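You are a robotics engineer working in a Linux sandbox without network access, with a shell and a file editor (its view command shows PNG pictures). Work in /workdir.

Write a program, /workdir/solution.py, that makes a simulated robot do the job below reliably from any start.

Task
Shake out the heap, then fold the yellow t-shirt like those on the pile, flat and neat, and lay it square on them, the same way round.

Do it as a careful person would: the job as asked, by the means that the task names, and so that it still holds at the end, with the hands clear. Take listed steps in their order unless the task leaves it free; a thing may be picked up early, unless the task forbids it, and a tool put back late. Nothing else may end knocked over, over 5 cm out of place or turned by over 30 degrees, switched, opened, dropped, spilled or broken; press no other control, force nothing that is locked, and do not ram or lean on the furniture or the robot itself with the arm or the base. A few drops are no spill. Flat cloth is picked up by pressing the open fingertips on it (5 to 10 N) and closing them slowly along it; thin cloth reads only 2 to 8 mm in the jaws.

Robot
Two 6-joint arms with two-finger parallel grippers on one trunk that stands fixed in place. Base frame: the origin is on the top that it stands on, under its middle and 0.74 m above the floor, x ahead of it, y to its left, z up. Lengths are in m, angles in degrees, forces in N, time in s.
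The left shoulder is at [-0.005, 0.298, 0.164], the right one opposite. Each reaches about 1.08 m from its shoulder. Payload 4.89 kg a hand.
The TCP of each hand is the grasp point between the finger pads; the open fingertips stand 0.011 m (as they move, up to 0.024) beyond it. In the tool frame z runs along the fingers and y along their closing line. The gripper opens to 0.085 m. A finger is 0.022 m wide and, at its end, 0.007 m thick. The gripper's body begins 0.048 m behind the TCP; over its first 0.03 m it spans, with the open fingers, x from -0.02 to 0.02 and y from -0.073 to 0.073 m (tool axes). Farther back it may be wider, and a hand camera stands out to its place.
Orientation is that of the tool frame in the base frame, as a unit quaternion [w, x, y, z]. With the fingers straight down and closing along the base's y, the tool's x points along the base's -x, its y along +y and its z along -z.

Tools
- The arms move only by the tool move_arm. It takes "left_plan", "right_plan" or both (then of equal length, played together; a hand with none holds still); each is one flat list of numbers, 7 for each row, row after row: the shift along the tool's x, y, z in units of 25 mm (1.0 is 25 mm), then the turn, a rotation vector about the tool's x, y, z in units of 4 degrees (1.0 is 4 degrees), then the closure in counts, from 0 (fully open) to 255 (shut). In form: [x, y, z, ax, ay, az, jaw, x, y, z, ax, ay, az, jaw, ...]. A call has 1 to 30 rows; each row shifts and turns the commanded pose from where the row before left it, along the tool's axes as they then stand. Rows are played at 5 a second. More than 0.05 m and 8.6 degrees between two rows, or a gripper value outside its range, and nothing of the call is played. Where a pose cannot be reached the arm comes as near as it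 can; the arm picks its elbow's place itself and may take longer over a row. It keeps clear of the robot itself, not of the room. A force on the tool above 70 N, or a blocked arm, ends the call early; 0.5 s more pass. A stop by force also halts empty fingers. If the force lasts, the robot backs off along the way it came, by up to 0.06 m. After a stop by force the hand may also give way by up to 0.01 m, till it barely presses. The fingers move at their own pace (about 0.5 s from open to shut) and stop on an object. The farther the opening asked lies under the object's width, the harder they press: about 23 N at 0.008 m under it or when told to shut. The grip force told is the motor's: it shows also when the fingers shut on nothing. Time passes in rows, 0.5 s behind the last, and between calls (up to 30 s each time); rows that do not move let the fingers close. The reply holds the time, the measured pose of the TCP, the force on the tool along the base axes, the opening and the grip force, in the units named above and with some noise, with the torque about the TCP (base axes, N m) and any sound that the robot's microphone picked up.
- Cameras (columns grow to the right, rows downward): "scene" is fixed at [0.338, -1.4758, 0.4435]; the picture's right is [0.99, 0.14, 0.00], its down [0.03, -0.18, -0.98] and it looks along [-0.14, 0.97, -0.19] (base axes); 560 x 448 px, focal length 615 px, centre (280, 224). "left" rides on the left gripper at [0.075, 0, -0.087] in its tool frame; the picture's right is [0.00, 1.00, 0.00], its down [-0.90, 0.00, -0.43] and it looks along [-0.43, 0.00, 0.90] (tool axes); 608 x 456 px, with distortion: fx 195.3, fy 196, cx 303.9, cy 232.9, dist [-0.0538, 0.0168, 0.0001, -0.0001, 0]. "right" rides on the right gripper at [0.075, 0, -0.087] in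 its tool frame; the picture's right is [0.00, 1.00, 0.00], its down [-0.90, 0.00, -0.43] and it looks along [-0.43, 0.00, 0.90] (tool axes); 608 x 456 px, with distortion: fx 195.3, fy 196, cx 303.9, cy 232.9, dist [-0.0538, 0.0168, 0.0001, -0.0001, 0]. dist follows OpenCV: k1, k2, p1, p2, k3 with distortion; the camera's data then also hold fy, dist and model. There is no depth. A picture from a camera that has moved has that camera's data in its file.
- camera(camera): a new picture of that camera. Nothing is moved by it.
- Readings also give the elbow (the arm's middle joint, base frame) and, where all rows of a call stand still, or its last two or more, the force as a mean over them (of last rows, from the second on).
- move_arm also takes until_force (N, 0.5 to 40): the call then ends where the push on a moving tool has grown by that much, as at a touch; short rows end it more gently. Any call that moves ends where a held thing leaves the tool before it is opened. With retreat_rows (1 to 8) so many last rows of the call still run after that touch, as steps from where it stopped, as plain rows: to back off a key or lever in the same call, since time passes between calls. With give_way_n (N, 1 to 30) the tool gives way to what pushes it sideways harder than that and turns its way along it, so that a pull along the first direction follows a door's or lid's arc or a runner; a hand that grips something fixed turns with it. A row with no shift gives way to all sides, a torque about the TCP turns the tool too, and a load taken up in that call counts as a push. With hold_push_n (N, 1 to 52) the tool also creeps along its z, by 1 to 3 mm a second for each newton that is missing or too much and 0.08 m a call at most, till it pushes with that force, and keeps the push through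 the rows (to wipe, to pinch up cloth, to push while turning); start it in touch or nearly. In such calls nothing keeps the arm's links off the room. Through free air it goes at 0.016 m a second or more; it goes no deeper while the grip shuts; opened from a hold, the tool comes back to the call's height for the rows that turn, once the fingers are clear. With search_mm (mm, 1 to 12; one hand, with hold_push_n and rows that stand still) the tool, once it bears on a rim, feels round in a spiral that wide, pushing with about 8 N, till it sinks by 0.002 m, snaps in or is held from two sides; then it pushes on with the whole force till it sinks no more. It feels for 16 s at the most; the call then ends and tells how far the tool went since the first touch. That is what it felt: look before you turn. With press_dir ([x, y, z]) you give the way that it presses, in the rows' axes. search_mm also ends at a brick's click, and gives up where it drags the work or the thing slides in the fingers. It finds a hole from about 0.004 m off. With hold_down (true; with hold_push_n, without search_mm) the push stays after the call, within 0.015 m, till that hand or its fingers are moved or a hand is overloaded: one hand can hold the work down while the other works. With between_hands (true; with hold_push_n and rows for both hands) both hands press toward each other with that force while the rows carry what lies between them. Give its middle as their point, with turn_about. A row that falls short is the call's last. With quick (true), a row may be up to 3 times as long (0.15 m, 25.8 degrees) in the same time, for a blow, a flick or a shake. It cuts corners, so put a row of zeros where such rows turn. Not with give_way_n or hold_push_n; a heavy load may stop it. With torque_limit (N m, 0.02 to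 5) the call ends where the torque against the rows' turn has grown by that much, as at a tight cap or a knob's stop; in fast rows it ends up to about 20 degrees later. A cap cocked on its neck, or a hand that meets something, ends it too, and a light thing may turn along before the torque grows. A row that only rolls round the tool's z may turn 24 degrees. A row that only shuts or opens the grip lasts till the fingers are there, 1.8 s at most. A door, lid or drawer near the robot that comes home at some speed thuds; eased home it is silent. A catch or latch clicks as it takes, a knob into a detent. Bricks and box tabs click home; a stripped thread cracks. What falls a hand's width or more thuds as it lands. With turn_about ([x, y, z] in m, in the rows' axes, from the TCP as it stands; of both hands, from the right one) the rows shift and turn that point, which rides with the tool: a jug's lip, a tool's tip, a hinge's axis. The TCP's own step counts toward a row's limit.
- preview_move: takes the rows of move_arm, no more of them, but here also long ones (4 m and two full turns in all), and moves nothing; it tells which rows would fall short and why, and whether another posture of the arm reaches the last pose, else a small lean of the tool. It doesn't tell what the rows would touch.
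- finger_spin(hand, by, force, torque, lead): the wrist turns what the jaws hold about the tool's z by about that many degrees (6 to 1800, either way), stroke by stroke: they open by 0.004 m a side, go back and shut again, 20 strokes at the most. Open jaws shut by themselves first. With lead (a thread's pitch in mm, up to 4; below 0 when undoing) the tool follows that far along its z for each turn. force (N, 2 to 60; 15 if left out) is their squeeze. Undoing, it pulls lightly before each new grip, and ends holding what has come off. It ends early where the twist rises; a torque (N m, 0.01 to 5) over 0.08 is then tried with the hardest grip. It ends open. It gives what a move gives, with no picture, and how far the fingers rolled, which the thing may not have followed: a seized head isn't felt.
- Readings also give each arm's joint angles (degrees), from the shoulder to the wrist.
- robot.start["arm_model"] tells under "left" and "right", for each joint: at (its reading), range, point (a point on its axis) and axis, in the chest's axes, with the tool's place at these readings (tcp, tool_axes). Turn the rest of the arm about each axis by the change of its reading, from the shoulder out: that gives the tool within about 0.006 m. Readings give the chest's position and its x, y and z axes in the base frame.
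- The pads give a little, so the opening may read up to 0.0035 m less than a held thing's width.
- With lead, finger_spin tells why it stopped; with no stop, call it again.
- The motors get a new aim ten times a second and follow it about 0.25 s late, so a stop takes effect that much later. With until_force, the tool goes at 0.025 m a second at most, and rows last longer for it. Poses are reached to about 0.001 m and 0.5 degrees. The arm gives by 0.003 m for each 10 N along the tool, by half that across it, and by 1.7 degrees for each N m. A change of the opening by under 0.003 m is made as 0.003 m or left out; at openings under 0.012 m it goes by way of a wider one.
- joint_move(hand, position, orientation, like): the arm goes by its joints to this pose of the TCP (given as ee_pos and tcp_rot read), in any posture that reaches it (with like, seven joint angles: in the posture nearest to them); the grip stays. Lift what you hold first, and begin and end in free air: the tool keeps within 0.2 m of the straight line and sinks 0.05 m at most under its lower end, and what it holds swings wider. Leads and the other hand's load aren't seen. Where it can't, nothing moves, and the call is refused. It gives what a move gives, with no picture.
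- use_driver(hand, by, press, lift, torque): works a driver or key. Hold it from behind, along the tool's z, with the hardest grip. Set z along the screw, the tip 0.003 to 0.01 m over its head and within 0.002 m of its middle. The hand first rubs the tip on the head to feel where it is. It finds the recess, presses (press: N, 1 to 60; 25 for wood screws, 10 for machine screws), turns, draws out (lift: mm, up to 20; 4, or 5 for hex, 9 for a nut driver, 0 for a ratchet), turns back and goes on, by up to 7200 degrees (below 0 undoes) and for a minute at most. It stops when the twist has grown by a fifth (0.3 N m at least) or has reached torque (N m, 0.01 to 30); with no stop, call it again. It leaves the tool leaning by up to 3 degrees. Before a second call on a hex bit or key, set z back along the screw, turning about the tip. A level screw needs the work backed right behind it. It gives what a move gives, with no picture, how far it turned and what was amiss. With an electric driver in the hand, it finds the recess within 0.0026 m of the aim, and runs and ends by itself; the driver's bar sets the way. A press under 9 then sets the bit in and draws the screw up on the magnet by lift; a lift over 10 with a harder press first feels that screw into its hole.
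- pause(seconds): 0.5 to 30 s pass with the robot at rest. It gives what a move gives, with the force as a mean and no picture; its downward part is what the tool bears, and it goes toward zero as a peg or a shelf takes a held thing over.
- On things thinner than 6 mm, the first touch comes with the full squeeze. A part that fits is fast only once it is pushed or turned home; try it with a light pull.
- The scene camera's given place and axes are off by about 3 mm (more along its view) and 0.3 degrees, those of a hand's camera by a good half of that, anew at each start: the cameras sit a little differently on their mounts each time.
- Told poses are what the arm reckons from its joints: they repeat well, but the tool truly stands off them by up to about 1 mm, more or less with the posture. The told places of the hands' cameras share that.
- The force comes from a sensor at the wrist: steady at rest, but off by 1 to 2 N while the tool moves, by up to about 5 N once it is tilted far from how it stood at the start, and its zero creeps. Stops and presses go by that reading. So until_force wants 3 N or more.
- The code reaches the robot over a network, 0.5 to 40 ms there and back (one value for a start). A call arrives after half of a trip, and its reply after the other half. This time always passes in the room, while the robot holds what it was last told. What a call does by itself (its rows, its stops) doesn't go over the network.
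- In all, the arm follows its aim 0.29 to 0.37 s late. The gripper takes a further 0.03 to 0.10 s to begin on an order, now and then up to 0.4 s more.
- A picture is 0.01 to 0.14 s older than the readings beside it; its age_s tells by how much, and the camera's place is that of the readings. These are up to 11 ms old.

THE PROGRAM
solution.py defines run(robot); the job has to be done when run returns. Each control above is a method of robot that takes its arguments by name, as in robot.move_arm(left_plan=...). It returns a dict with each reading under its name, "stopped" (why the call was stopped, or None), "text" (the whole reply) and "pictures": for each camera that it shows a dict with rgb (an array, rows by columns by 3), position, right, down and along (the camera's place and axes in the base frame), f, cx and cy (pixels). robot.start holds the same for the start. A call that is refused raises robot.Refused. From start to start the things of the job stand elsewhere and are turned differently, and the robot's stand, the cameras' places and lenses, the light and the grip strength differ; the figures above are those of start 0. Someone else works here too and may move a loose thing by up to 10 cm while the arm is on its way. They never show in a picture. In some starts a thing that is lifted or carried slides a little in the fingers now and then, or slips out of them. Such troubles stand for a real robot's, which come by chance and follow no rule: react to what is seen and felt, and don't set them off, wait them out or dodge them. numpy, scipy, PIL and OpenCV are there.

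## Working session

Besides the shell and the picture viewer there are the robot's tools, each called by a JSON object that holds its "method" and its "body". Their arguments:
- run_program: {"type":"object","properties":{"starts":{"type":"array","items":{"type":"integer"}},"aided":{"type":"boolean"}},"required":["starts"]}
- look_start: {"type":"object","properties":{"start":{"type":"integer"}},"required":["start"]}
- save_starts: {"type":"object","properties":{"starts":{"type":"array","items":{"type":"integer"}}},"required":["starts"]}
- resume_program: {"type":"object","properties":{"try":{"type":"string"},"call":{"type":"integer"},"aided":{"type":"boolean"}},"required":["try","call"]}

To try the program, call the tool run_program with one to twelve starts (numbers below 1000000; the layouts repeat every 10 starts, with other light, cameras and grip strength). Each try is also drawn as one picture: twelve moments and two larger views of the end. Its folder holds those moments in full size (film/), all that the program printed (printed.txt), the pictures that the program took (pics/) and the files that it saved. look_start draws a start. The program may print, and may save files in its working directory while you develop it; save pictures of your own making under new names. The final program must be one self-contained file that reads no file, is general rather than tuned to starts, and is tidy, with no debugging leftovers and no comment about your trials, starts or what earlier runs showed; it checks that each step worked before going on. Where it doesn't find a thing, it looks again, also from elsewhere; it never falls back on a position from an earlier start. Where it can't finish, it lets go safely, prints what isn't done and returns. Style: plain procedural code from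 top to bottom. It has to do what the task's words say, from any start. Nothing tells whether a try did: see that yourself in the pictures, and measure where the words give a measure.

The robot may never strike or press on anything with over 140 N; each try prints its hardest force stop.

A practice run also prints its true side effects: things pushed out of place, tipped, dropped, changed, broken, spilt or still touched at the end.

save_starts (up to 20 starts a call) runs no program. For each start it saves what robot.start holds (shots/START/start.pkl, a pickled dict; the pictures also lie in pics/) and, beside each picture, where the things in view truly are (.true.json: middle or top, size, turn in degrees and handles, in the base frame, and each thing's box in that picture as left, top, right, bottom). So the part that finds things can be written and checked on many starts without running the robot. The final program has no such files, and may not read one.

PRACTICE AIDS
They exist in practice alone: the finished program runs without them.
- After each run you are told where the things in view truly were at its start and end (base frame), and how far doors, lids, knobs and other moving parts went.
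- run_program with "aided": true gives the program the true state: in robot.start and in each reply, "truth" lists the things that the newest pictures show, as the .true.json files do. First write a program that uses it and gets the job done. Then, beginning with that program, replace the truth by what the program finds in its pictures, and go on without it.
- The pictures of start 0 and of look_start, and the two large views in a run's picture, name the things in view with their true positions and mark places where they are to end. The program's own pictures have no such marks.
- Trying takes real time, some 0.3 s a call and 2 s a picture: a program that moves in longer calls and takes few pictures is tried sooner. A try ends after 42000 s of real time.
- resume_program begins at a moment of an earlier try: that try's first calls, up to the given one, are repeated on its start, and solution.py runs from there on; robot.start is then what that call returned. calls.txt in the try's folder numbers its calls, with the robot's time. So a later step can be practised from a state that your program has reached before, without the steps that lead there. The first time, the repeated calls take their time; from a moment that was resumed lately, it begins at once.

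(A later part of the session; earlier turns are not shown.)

```bash
cd /workdir/dev; cat parts/c_move.py parts/d_see.py
```

```text
# ---------------------------------------------------------------- moving

def take_readings(reply):
    state["reply"] = reply
    for hand, name in enumerate(HANDS):
        w, x, y, z = reply[name + "_tcp_rot"]
        turn = Rotation.from_quat([x, y, z, w]).as_matrix()
        yaw, roll, lean = Rotation.from_matrix(turn @ FINGERS_DOWN).as_euler("ZYX", degrees=True)
        pose = state["poses"][hand]
        pose[:3] = np.array(reply[name + "_ee_pos"]) + turn[:, 2] * finger_reach(pose[6])
        pose[3:6] = pose[3] + wrap(yaw - pose[3]), lean, roll


def play(rows, hands, **options):
    """One call of move_arm through these poses."""
    limit = 3 if options.get("quick") else 1
    plans = {}
    for hand in hands:
        place, turn = tool_frame(state["poses"][hand])
        numbers = []
        for goal, goal_turn, gap in zip(*tool_frame(rows[:, hand]), rows[:, hand, 6]):
            shift = turn.T @ (goal - place)
            spin = Rotation.from_matrix(turn.T @ goal_turn).as_rotvec(degrees=True)
            shift *= min(1, 0.0498 * limit / (np.linalg.norm(shift) + 1e-9))
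            spin *= min(1, 8.55 * limit / (np.linalg.norm(spin) + 1e-9))
            numbers += [*(shift / 0.025).tolist(), *(spin / 4).tolist(), int(round(255 * (1 - gap / 0.085)))]
            place, turn = place + turn @ shift, turn @ Rotation.from_rotvec(spin, degrees=True).as_matrix()
        plans[HANDS[hand] + "_plan"] = numbers
        state["poses"][hand, 6] = rows[-1, hand, 6]
    take_readings(state["robot"].move_arm(**plans, **options))
    return state["reply"]["stopped"]


def follow(keys, step=0.047, hands=(0, 1), **options):
    """Move through the key poses, at most one step (m) a row.  Tells whether a touch ended it."""
    hands, rows, last = list(hands), [], state["poses"]
    for key, length in zip(keys, np.broadcast_to(step, len(keys))):
        places, turns = tool_frame(last + (key - last) * np.linspace(0, 1, 9)[:, None, None])
        way = np.linalg.norm(np.diff(places, axis=0), axis=-1)[:, hands].max()
        cosine = ((turns[1:] * turns[:-1]).sum((-1, -2))[:, hands].min() - 1) / 2
        count = max(1, int(np.ceil(8 * max(way / length, np.degrees(np.arccos(min(cosine, 1))) / (16 if options.get("quick") else 8.3)))))
        for i in range(1, count + 1):
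            rows.append(last + (key - last) * i / count)
            rows[-1][:, 6] = key[:, 6]
        last = key
    for part in np.array_split(np.array(rows), (len(rows) + 29) // 30):
        stopped = play(part, hands, **options)
        for hand in (0, 1):
            if state["holding"][hand] and part[-1, hand, 6] == 0 and not has_cloth(hand):
                raise Trouble("the shirt slipped out of the %s hand" % HANDS[hand])
        if stopped and "until_force" in options:
            return True
        if stopped:
            raise Trouble(stopped)
    if np.abs(state["poses"] - keys[-1])[hands, :3].max() > 0.04:
        raise Trouble("a hand did not get to its place")
    return False


def has_cloth(hand):
    return state["reply"][HANDS[hand] + "_opening"] > 0.0008


def travel(goal):
    """Go to a pair of poses through free air, round the other arm if need be."""
    start = state["poses"].copy()
    freedom = [[FIXED] * 2] + [[CARRY if held else FREE for held in state["holding"]]] * 2 + [[FIXED] * 2]
    best = None
    for detour in ((), (0,), (1,), (0, 1)):
        keys = start + (goal - start) * np.array([0, 0.3, 0.7, 1])[:, None, None]
        keys[1:, :, 6] = goal[:, 6]
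        for hand in (0, 1):
            if not state["holding"][hand]:
                keys[1:3, hand, 2] = np.maximum(keys[1:3, hand, 2], 0.14)
                if hand in detour:
                    keys[1:3, hand, :3] = (keys[1:3, hand, :3] + parked(hand)[:3]) / 2
        result = plan(keys, freedom)
        if best is None or result[1] > best[1]:
            best = result
        if best[1] > 0.02:
            break
    if best[1] < min(0.003, clearances(start).min() - 0.003):
        raise Trouble("there is no clear way for the arms")
    follow(best[0][1:])


def pinch(key, hands, thick=False):
    """Press the open fingertips on the cloth at this pose and shut them along it."""
    key = key.copy()
    key[hands, 2] += 0.011 * np.abs(np.sin(np.radians(key[hands, 5])))
    above, shut = key.copy(), key.copy()
    above[hands, 2] += 0.035 if thick else 0.012
    shut[hands, 2] += 0.001
    shut[hands, 6] = 0
    if thick:
        follow([above])
        key[hands, 2] -= 0.004
        follow([key], hands=hands, until_force=5)
        shut[hands, :6] = state["poses"][hands, :6]
        shut[hands, 2] -= finger_reach(0.0) - finger_reach(key[hands, 6])
        play(np.array([state["poses"], shut, shut]), hands, hold_push_n=7)
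    else:
        follow([above, key], step=(0.047, 0.007))
        play(shut[None], hands)
    for hand in hands:
        state["holding"][hand] = True
    if not all(has_cloth(hand) for hand in hands):
        raise Trouble("the fingers took no cloth")


def let_go(hands, onward=None):
    """Open a little and draw the fingers away, first a short way onward to stroke the edge flat."""
    opened = state["poses"].copy()
    opened[hands, 6] = [0.016 + state["reply"][HANDS[hand] + "_opening"] for hand in hands]
    back = -tool_frame(opened)[1][hands, :, 2]
    away = opened.copy()
    away[hands, :3] += 0.03 * back if onward is None else np.append(STROKE * heading(onward), 0.002)
    clear = away.copy()
    clear[hands, :3] += 0.02 * back + 0.05 * UP
    for hand in hands:
        state["holding"][hand] = False
    follow([opened, away, clear], step=(0.02, 0.015, 0.04), hands=hands)


def lift_and_shake(keys, hands):
    low = keys[-1].copy()
    low[hands, 2] -= 0.07
    follow([*keys, keys[-1], low, keys[-1], low, keys[-1]], step=0.08, quick=True)


def spacing(poses):
    return np.linalg.norm(poses[..., 0, :3] - poses[..., 1, :3], axis=-1)


def spaced(keys, width):
    """These key poses with the fingertips of the two hands this far apart."""
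    keys = np.array(keys)
    middle = keys[:, :, :3].mean(1, keepdims=True)
    keys[:, :, :3] = middle + unit(keys[:, :, :3] - middle) * width / 2
    return keys


def begin(robot):
    state.update(robot=robot, holding=[False, False], poses=np.zeros((2, 7)))
    state["poses"][:, 6] = [min(robot.start[name + "_opening"], 0.085) for name in HANDS]
    take_readings(robot.start)


# ---------------------------------------------------------------- seeing

def project(picture, points):
    ray = points - picture["position"]
    depth = np.maximum(ray @ picture["along"], 1e-3)
    x, y = ray @ picture["right"] / depth, ray @ picture["down"] / depth
    square = np.minimum(x * x + y * y, 6)
    bend = 1 + picture["dist"][0] * square + picture["dist"][1] * square ** 2
    return ((x * bend * picture["f"] + picture["cx"]).astype(np.float32),
            (y * bend * picture["fy"] + picture["cy"]).astype(np.float32))


def morph(mask, operation, radius):
    kernel = cv2.getStructuringElement(cv2.MORPH_ELLIPSE, (2 * round(radius / CELL) + 1,) * 2)
    return cv2.morphologyEx(mask.astype(np.uint8), operation, kernel) > 0


def cells(points):
    return (points - GRID[0, 0]) / CELL


def signed_distance(mask):
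    """For each cell, how far it lies outside of the mask (m); negative inside."""
    outside = cv2.distanceTransform((~mask).astype(np.uint8), cv2.DIST_L2, 5)
    inside = cv2.distanceTransform(mask.astype(np.uint8), cv2.DIST_L2, 5)
    return CELL * np.where(mask, 0.5 - inside, outside - 0.5)


def sample(field, points):
    return ndimage.map_coordinates(field, cells(points).T, order=1, mode="nearest")


def filled(polygon):
    corners = np.round(16 * cells(polygon)[:, ::-1]).astype(np.int32)
    return cv2.fillPoly(np.zeros(GRID.shape[:2], np.uint8), [corners], 1, shift=4) > 0


def top_view(picture, height):
    """The picture laid on the table's grid at this height, sorted into colours."""
    column, row = project(picture, np.dstack([GRID, np.full(GRID.shape[:2], height)]))
    rows, columns = picture["rgb"].shape[:2]
    seen = (column > 1) & (column < columns - 2) & (row > 1) & (row < rows - 2)
    rgb = cv2.remap(picture["rgb"], column, row, cv2.INTER_LINEAR).astype(np.float32)
    rgb = cv2.GaussianBlur(rgb, (0, 0), 0.6) + 4
    table = seen & (rgb.max(2) < 1.35 * rgb.min(2)) & (rgb.sum(2) > 150)
    if table.sum() < 100:
        raise Trouble("the camera does not see the table")
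    red, green, blue = np.moveaxis(rgb / np.median(rgb[table], 0), 2, 0)
    warm = seen & (red > 1.6 * blue) & (red > 0.3)
    red_band = morph(warm & (green < 0.58 * red), cv2.MORPH_OPEN, 0.004)
    blue_band = seen & (blue > 1.22 * red) & (green < 1.38 * red) & (blue > 0.4) & (signed_distance(red_band) < 0.07)
    stripes = morph(red_band | morph(blue_band, cv2.MORPH_OPEN, 0.004), cv2.MORPH_CLOSE, 0.026)
    cloth = ndimage.binary_fill_holes(morph(warm | stripes, cv2.MORPH_CLOSE, 0.006))
    return {"cloth": morph(cloth, cv2.MORPH_OPEN, 0.004), "red": red_band, "seen": seen,
            "dark": morph(red + green + blue < 1.15, cv2.MORPH_DILATE, 0.004),
            "eye": np.array(picture["position"]), "height": height}


def patches(view, without=False):
    """The separate pieces of cloth in a view, the largest first."""
    labels, count = ndimage.label(morph(view["cloth"] & ~np.bool_(without), cv2.MORPH_OPEN, 0.004))
    found = []
    for label in range(1, count + 1):
        mask = labels == label
        if mask.sum() * CELL ** 2 < 0.006:
            continue
        contour = max(cv2.findContours(mask.astype(np.uint8), cv2.RETR_EXTERNAL, cv2.CHAIN_APPROX_NONE)[0], key=len)
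        found.append({"points": GRID[mask], "outline": GRID[contour[::4, 0, 1], contour[::4, 0, 0]],
                      "distance": signed_distance(mask), "red": GRID[mask & view["red"]],
                      "centre": GRID[mask].mean(0), "area": mask.sum() * CELL ** 2,
                      "whole": view["seen"][morph(mask, cv2.MORPH_DILATE, 0.004)].all()})
    return sorted(found, key=lambda patch: -patch["area"])


def measure(patch, rough):
    """A patch as a box that is headed roughly this way: where its ends are, its size and how ragged it is."""
    points, direction, middle = patch["points"], rough, patch["centre"]
    for _ in range(3):
        along, across = (points - middle) @ heading(direction), (points - middle) @ heading(direction + 90)
        stations = np.linspace(along.min() + 0.025, along.max() - 0.04, 14)
        slices = [across[np.abs(along - station) < 0.004] for station in stations]
        low, high = np.array([s.min(initial=1) for s in slices]), np.array([s.max(initial=-1) for s in slices])
        slope, offset = stats.theilslopes((low + high) / 2, stations)[:2]
        middle = middle + offset * heading(direction + 90)
        direction += np.degrees(np.arctan(slope))
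    width = np.median(high - low) + CELL / 2
    back = np.median([along[np.abs(across - lane * width) < 0.004].min(initial=0) for lane in (-0.3, -0.15, 0, 0.15, 0.3)])
    front = np.mean([along[across * side > 0].max(initial=0) for side in (1, -1)])
    return {"heading": direction, "back": middle + back * heading(direction), "length": front - back, "width": width,
            "centre": middle + (back + front) / 2 * heading(direction),
            "ragged": max(np.abs(across).max() - width / 2, back - along.min()),
            "fill": patch["area"] / (width * (front - back))}


def corners(box):
    along, across = heading(box["heading"]) * box["length"] / 2, heading(box["heading"] + 90) * box["width"] / 2
    return box["centre"] + np.array([along + across, along - across, -along - across, across - along])


def as_packet(patch):
    """A folded shirt's box, headed toward its collar, or None if the patch is no folded shirt."""
    if len(patch["red"]) * CELL ** 2 < 0.0012:
        return None
    axis = bearing(np.linalg.eigh(np.cov(patch["red"].T))[1][:, 0])
    if (patch["centre"] - patch["red"].mean(0)) @ heading(axis) < 0:
        axis += 180
    box = measure(patch, wrap(axis))
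    squarish = 0.9 < box["length"] / box["width"] < 1.7
    return box if patch["whole"] and squarish and box["fill"] > 0.85 and box["ragged"] < 0.03 else None


def pile_shadow(view):
    """The cells of a view that the pile covers."""
    foot = corners(state["pile"])
    eye = view["eye"]
    top = eye[:2] + (foot - eye[:2]) * (eye[2] - view["height"]) / (eye[2] - PILE_TOP)
    hull = cv2.convexHull(np.vstack([foot, top]).astype(np.float32))[:, 0]
    return morph(filled(hull), cv2.MORPH_DILATE, 0.012)


def place(pose, points):
    """Where points of the pattern lie for a pose (x, y, collar's heading, then perhaps a fold line)."""
    points = np.array(points, float)
    if len(pose) > 3:
        normal = heading(pose[3])
        points = points - 2 * np.maximum(points @ normal - pose[4], 0)[..., None] * normal
    return pose[:2] + points @ np.array([heading(pose[2] - 90), -heading(pose[2])])


def misfit(pose, patch):
    """Distances from the patch's outline to the pattern's, and of the pattern's beyond the patch."""
    points = (patch["outline"] - pose[:2]) @ np.array([heading(pose[2] - 90), -heading(pose[2])]).T
    distance = sample(state["pattern"], points + PATTERN_ORIGIN)
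    if len(pose) > 3:
        normal = heading(pose[3])
        beyond = points @ normal - pose[4]
        mirrored = sample(state["pattern"], points - 2 * beyond[:, None] * normal + PATTERN_ORIGIN)
        distance = np.maximum(np.minimum(distance, mirrored), beyond)
    return np.concatenate([distance + CELL / 2, np.maximum(sample(patch["distance"], place(pose, state["rim"])), 0)])


def refine(pose, patch):
    """The nearest pose that fits the patch best, and the root mean square of what is left."""
    scale = np.array([0.01, 0.01, 3, 3, 0.01])[:len(pose)]
    shift = optimize.least_squares(lambda s: misfit(pose + (s - 50) * scale, patch), np.full(len(pose), 50.0),
                                   diff_step=1e-3, loss="soft_l1", f_scale=0.004, max_nfev=25).x
    pose = pose + (shift - 50) * scale
    return pose, np.sqrt(np.mean(misfit(pose, patch) ** 2))


def recognise(patch, folds):
    """Fit the pattern to a patch, starting from each of these fold lines; an empty one stands for none."""
    fits = []
    for fold in folds:
        guesses = []
        for direction in range(0, 360, 15):
            pose = np.array([0, 0, direction, *fold], float)
            pose[:2] = patch["centre"] - place(pose, state["rim"]).mean(0)
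            guesses.append(pose)
        guesses.sort(key=lambda guess: np.abs(misfit(guess, patch)).sum())
        fits += [refine(guess, patch) for guess in guesses[:3]]
    return min(fits, key=lambda fit: fit[1])


def tip_near(patch, point, outward):
    """The point of the outline near this one that stands out farthest."""
    offsets = patch["outline"] - point
    return patch["outline"][np.argmax(offsets @ outward - 8 * dot(offsets, offsets))]


def draw_pattern():
    half = np.array([(0.0, 0.018), (0.03, 0.014), NECK, SHOULDER, SLEEVE, CUFF, ARMPIT, HEM])
    polygon = np.vstack([half, half[:0:-1] * [-1, 1]])
    state["pattern"] = signed_distance(filled(polygon + PATTERN_ORIGIN))
    state["rim"] = np.vstack([np.linspace(a, b, int(np.linalg.norm(b - a) / 0.015) + 1, endpoint=False)
                              for a, b in zip(polygon, np.roll(polygon, -1, 0))])
```

```bash
cd /workdir/dev; cat parts/e_steps.py parts/f_run.py
```

```text
# ---------------------------------------------------------------- looking for things

def photo(hand):
    return state["robot"].camera(camera=HANDS[hand])["pictures"][HANDS[hand]]


def look(spot, height=0.41):
    """Bring a free hand's camera over a spot of the table and take a picture."""
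    hand = 1 if state["holding"][0] else 0
    x = np.clip(spot[0] - 0.02, 0.22, 0.42)
    roll = max(0.0, 4 + np.degrees(np.arctan2(x - spot[0], height + 0.1)))
    pose = pose_at((x + 0.075 - 0.002 * roll, np.clip(spot[1], -0.25, 0.3)), height, 0, 0, roll, 0.085)
    travel(choose([{hand: [pose]}], [VIEW], either_way=False)[1][0])
    return photo(hand)


def find_pile():
    """Look for the pile, where it was last seen and then elsewhere; returns the picture that shows it."""
    spots = [state["pile"]["centre"]] if "pile" in state else []
    for spot in spots + [(0.13, 0.15), (0.13, -0.15), (0.42, 0.2), (0.42, -0.2)]:
        for _ in range(2):
            picture = look(spot, 0.33)
            boxes = [box for box in map(as_packet, patches(top_view(picture, PILE_TOP - 0.004))) if box]
            if not boxes:
                break
            box = min(boxes, key=lambda box: np.linalg.norm(box["centre"] - spot))
            if np.linalg.norm(box["centre"] - spot) < 0.08:
                state["pile"] = box
                return picture
            spot = box["centre"]
    raise Trouble("the pile is not to be seen")


def shirt_in(picture, height=0.004):
    view = top_view(picture, height)
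    return next(iter(patches(view, pile_shadow(view))), None)


def find_shirt(spot, height=0.004):
    """Look at the shirt from right above it, beginning at this spot."""
    others = [(0.42, -0.15), (0.15, -0.2), (0.42, 0.3), (0.15, 0.2)]
    for _ in range(6):
        shirt = shirt_in(look(spot), height)
        if shirt and shirt["whole"] and np.linalg.norm(shirt["centre"] - spot) < 0.14:
            return shirt
        if shirt:
            spot = shirt["centre"]
        elif others:
            spot = others.pop(0)
    raise Trouble("the shirt is not to be seen")


def still_there(shirt, hand):
    """Whether the cloth under a hovering hand lies as it did in the last look."""
    view = top_view(photo(hand), 0.006)
    near = view["seen"] & ~view["dark"] & (np.linalg.norm(GRID - state["poses"][hand, :2], axis=-1) < 0.06)
    inside, outside = near & (shirt["distance"] < -0.008), near & (shirt["distance"] > 0.03)
    return (inside & ~view["cloth"]).sum() + (outside & view["cloth"]).sum() < 0.35 * near.sum() + 1


def take(shirt, options, freedom, thick=False):
    """Pinch the shirt where the best option begins; returns its hands and the key poses that follow."""
    option, keys = choose(options, freedom)
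    hands = [hand for hand in sorted(option) if not state["holding"][hand]]
    hover = keys[0].copy()
    hover[hands, 2] += 0.13 if thick else 0.08
    travel(hover)
    if not still_there(shirt, hands[0]):
        raise Trouble("the shirt is no longer where it was seen")
    pinch(keys[0], hands, thick)
    keys[1:, sorted(option), 6] = 0
    return sorted(option), keys[1:]


# ---------------------------------------------------------------- shaking out

def end_grip(shirt, end):
    """A point just inside an end of the shirt, and the heading from the end to it."""
    inward = unit(shirt["points"][np.linalg.norm(shirt["points"] - end, axis=1) < 0.06].mean(0) - end)
    return end + 0.02 * inward, bearing(inward)


def far_ends(shirt, origin):
    """Ends of the shirt that lie apart from each other, those farthest from the origin first."""
    outline, ends = shirt["outline"], []
    for point in outline[np.argsort(-np.linalg.norm(outline - origin, axis=1))]:
        if all(np.linalg.norm(point - end) > 0.06 for end in ends):
            ends.append(point)
    return ends[:8]


def draw_out(shirt, choices, thick=False):
    """Lift the shirt by one end, shake it and lay it out at full length.  The hand keeps its hold."""
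    options = []
    for hand, end in choices:
        point, inward = end_grip(shirt, end)
        turn, side = inward + wrap(2 * (-70 * SIDE[hand] - inward)) / 2, SIDE[hand]
        options.append({hand: [pose_at(point, 0, turn, gap=0.06), pose_at(point, 0.15, turn),
                               pose_at((0.45, -0.15 * side), 0.565, -90 * side, 0, -50),
                               pose_at((0.45, 0.1 * side), 0.3, -90 * side, 0, -20),
                               pose_at((0.45, 0.4 * side), 0.025, -90 * side, 0, -10)]})
    hands, keys = take(shirt, options, [(0, 0, 0, 15, 0, 6), LOOSE, LOOSE, LOOSE, SET_DOWN], thick)
    lift_and_shake(keys[:2], hands)
    follow(keys[2:], step=0.06, quick=True)
    return hands[0]


def lay_down(keys, onward):
    """Lift the shirt with both hands, draw it taut, shake it and lay it down along the keys."""
    width, held = spacing(keys[2]), spacing(state["poses"])
    lifting = spaced(keys[:3], min(held, width))
    if held < width - 0.012:
        follow(lifting, step=0.07, quick=True)
        if follow(keys[2:3], until_force=3):
            width = spacing(state["poses"]) - 0.012
        lifting = spaced(keys[2:3], width)
    lift_and_shake(lifting, [0, 1])
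    follow(spaced(keys[3:], width), step=0.04)
    let_go([0, 1], onward)


def spread_between_ends(shirt, end):
    """With one end held, take the other and lay the shirt down doubled along that line."""
    point, inward = end_grip(shirt, end)
    option = {}
    for hand, side in enumerate(SIDE):
        start = state["poses"][hand]
        if not state["holding"][hand]:
            start = pose_at(point, 0, inward + wrap(2 * (-90 * side - inward)) / 2, gap=0.06)
        turn = -90 * side - 10
        path = [((0.42, 0.0), 0.32, -15), ((0.29, -0.04), 0.43, -20), ((0.25, -0.04), 0.33, -20),
                ((0.42, -0.08), 0.17, -15), ((0.57, -0.11), 0.02, -10)]
        option[hand] = [start, pose_at(start, 0.12, start[3])] + [
            pose_at(middle + 0.265 * side * heading(80), z, turn, 0, roll) for middle, z, roll in path]
    lay_down(take(shirt, [option], [(0, 0, 0, 15, 0, 6)] + [CARRY] * 5 + [SET_DOWN])[1], None)


def shake_out(shirt, choices):
    """Hang the shirt by an end, then by its lowest end, and so on, till it is held across its longest span."""
    for lift in range(4):
        holder = draw_out(shirt, choices, thick=lift == 0 and shirt["area"] < 0.06)
        held = state["poses"][holder, :2].copy()
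        shirt = find_shirt((0.45, 0.15 * SIDE[holder]))
        ends = far_ends(shirt, held)
        if np.linalg.norm(ends[0] - held) > LONG_SPAN or lift == 3:
            return spread_between_ends(shirt, ends[0])
        let_go([holder])
        choices = [(1 - holder, end) for end in ends[:2]]


def side_grips(shirt, pose, side):
    """Where the inner finger goes at the sleeve's tip and the hem's corner of a side, with the ways out and up."""
    grips = []
    for corner, slant, rise in ((SLEEVE, 0, -0.003), (HEM, -1, 0.017)):
        tip, inner, lower = place(pose, (np.array(corner) + [(0, 0), (-0.002, 0), (0, 0.002)]) * [side, 1])
        outward, upward = unit(tip - inner), unit(tip - lower)
        tip = tip_near(shirt, tip, unit(outward + slant * upward))
        grips.append((tip - BITE * outward + rise * upward, outward, upward))
    return grips


def lay_sideways(shirt, pose, side):
    """Hang the shirt by the sleeve and hem of one side and lay it down flat where it is to be folded."""
    goal = SPREAD_POSE
    ends = np.array([(SLEEVE[0] - BITE, SLEEVE[1] + 0.003), (HEM[0] - BITE, HEM[1] - 0.017)])
    paths = ([(0.36, 0.38), (0.48, 0.53), (0.48, 0.47), (0.35, 0.37), (0.21, 0.25), (0.07, 0.1), (0, LAY_HEIGHT)],
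             [(0.27, 0.31), (0.35, 0.445), (0.35, 0.385), (0.31, 0.29), (0.195, 0.19), (0.065, 0.075), (0, LAY_HEIGHT)])
    option = {}
    for hand, (inner, outward, upward) in enumerate(side_grips(shirt, pose, side)):
        turn = goal[2] - 180 + wrap(bearing(upward) - goal[2])
        option[hand] = [pose_at(inner + GAP / 2 * outward, 0, turn, gap=GAP), pose_at(inner - 0.02 * outward, 0.1, turn)]
        for (behind, z), lean in zip(paths[hand], (0, 0, 0, 0, -10, -12, -10)):
            option[hand].append(pose_at(place(goal, ends[hand] - [behind, 0]), z, goal[2] - 180, lean))
    lay_down(take(shirt, [option], [ON_CLOTH] + [CARRY] * 7 + [SET_DOWN])[1], goal[2] - 90)


def lies_free(pose, corner):
    """Whether no other part of a doubled shirt lies over or under this corner of the pattern."""
    point = np.array(corner) - [np.sign(corner[0]) * BITE, 0]
    beyond = point @ heading(pose[3]) - pose[4]
    other = point - 2 * beyond * heading(pose[3])
    return abs(beyond) < 0.035 or sample(state["pattern"], other[None] + PATTERN_ORIGIN)[0] > 0.01


def next_spreading_step(shirt):
    """Do what brings the shirt nearer to lying flat on its front; returns its pose once it does."""
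    pose, error = recognise(shirt, [()])
    face_up = len(shirt["red"]) * CELL ** 2 > 0.0008
    placed = np.linalg.norm(pose[:2] - SPREAD_POSE[:2]) < 0.06 and abs(wrap(pose[2] - SPREAD_POSE[2])) < 12
    if placed and not face_up and is_flat(shirt, pose, error):
        return pose
    if error < 0.02:
        sides, tips = [-1 if face_up else 1], [np.array(SLEEVE)]
    else:
        pose, error = recognise(shirt, FOLD_LINES)
        tips = [np.array(corner) * [side, 1] for corner in (SLEEVE, HEM) for side in (1, -1)]
        free = [error < 0.0115 and lies_free(pose, tip) for tip in tips]
        sides = [side for i, side in enumerate((1, -1)) if free[i] and free[i + 2]]
        tips = [tip for tip, is_free in zip(tips, free) if is_free]
    for side in sides:
        try:
            return lay_sideways(shirt, pose, side)
        except OutOfReach:
            pass
    ends = [tip_near(shirt, tip, unit(tip - shirt["centre"])) for tip in (place(pose, tip) for tip in tips)]
    shake_out(shirt, [(hand, end) for end in ends + far_ends(shirt, shirt["centre"]) for hand in (0, 1)])


def is_flat(shirt, pose, error):
    return error < 0.008


# ---------------------------------------------------------------- folding

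def fold_over(shirt, starts, ends, rise, lean, height, orders):
    """Pinch the shirt at two points and carry them over in an arc to two others."""
    way = unit((ends - starts).sum(0))
    phases = np.linspace(0, 1, 6)
    strokes = []
    for start, end in zip(starts, ends):
        start = start - GAP / 2 * way
        strokes.append([pose_at(start + (end - start) * (1 - np.cos(np.pi * t)) / 2,
                                rise * np.linalg.norm(end - start) / 2 * np.sin(np.pi * t) + height * t,
                                bearing(way) - 90, -lean * np.clip(1.7 * t - 0.7, 0, 1), gap=GAP) for t in phases])
    options = [dict(zip(order, strokes)) for order in orders]
    follow(take(shirt, options, [ON_CLOTH] + [CARRY] * 4 + [SET_DOWN])[1], step=0.03)
    let_go([0, 1], bearing(way))


def fold_side(shirt, pose, side):
    """Fold a sleeve and its side over the back; returns the shirt and its pose afterwards."""
    starts = np.array([grip[0] for grip in side_grips(shirt, pose, side)])
    outward = side * heading(pose[2] - 90)
    beyond = (starts - pose[:2]) @ outward - state["pile"]["width"] / 2
    fold_over(shirt, starts, starts - (2 * beyond[:, None] - SIDE_ALLOWANCE) * outward, 0.8, 40, 0.014, [(0, 1)])
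    return find_shirt(shirt["centre"], 0.006)


def fold_in_half(shirt, strip):
    """Fold the collar down to the hem, so that the front comes up."""
    upward, across = heading(strip["heading"]), heading(strip["heading"] + 90)
    lanes = strip["back"] + np.outer([1, -1], across) * (strip["width"] / 2 - 0.02)
    depth = BITE + 0.011
    landing = strip["length"] - 2 * state["pile"]["length"] - HALF_ALLOWANCE + depth
    fold_over(shirt, lanes + (strip["length"] - depth) * upward, lanes + landing * upward, 0.7, 50, 0.022, [(0, 1), (1, 0)])
    return find_shirt(strip["back"] + 0.1 * upward, 0.012)


def fold(shirt, pose):
    """Fold the flat shirt like those on the pile, checking each fold."""
    pile = state["pile"]
    shirt = fold_side(shirt, pose, -1)
    pose, error = refine(np.append(pose, [180, pile["width"] / 2]), shirt)
    check(error < 0.012 and abs(pose[4] - pile["width"] / 2) < 0.03, "the first side did not fold over cleanly")
    shirt = fold_side(shirt, pose[:3], 1)
    strip = measure(shirt, pose[2])
    check(abs(strip["width"] - pile["width"]) < 0.02 and strip["ragged"] < 0.018, "the second side did not fold over cleanly")
    return fold_in_half(shirt, strip)


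def neat_packet(shirt):
    """The shirt's box if it lies folded to the size of the pile, else None."""
    packet = as_packet(shirt)
    if packet and packet["ragged"] < 0.018 and all(abs(packet[k] - state["pile"][k]) < 0.025 for k in ("width", "length")):
        return packet


# ---------------------------------------------------------------- stacking

def draw_onto_pile(shirt, packet):
    """Pinch the folded edge and draw the shirt like a trailer round to the pile's front and up onto it."""
    pile = state["pile"]
    first, last = -heading(packet["heading"]), -heading(pile["heading"])
    start = packet["back"] - TRAIL * first
    end = pile["back"] - (pile["length"] + 0.03 + TRAIL) * last
    reach = np.linalg.norm(end - start)
    curve = interpolate.CubicHermiteSpline([0, 1], [start, end], [0.7 * reach * first, 1.3 * reach * last])
    phases = np.linspace(0, 1, 10)
    turns = np.degrees(np.unwrap([np.radians(bearing(way)) for way in curve(phases, 1)])) + 90
    points = curve(phases) + (TRAIL - PACKET_BITE) * unit(curve(phases, 1))
    stroke = [pose_at(points[0], 0, turns[0], gap=PACKET_GAP)]
    for point, turn, z, lean in zip(points[1:], turns[1:], [0.025] * 7 + [0.035, 0.075], [20] + [35] * 8):
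        stroke.append(pose_at(point, z, turn, lean))
    for short, z in ((pile["length"] - 0.03, 0.1), (0.11, 0.085), (0.04, 0.07), (0, PILE_TOP + 0.014)):
        stroke.append(pose_at(pile["back"] - (short + PACKET_LEAD) * last, z, turns[-1], 35))
    freedom = [ON_CLOTH] + [(0, 0, 0, 8, 20, 15)] * 12 + [SET_DOWN]
    hands, keys = take(shirt, [{1: stroke}], freedom, thick=True)
    follow(keys, step=0.035)
    let_go(hands)


def check(good, otherwise):
    if not good:
        raise Trouble(otherwise)


def run(robot):
    begin(robot)
    draw_pattern()
    picture = find_pile()
    shirt = shirt_in(picture, 0.02)
    spot = shirt["centre"] if shirt else (0.15, -0.2)
    for _ in range(ROUNDS):
        try:
            shirt = find_shirt(spot)
            spot = (0.41, -0.11)
            packet = neat_packet(shirt)
            if not packet:
                pose = next_spreading_step(shirt)
                if pose is None:
                    continue
                shirt = fold(shirt, pose)
                packet = neat_packet(shirt)
                check(packet, "the folded shirt is not neat")
            find_pile()
            draw_onto_pile(shirt, packet)
            find_pile()
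            return
        except Trouble as trouble:
            print("again:", trouble)
            held = [hand for hand in (0, 1) if state["holding"][hand]]
            if held:
                let_go(held)
```

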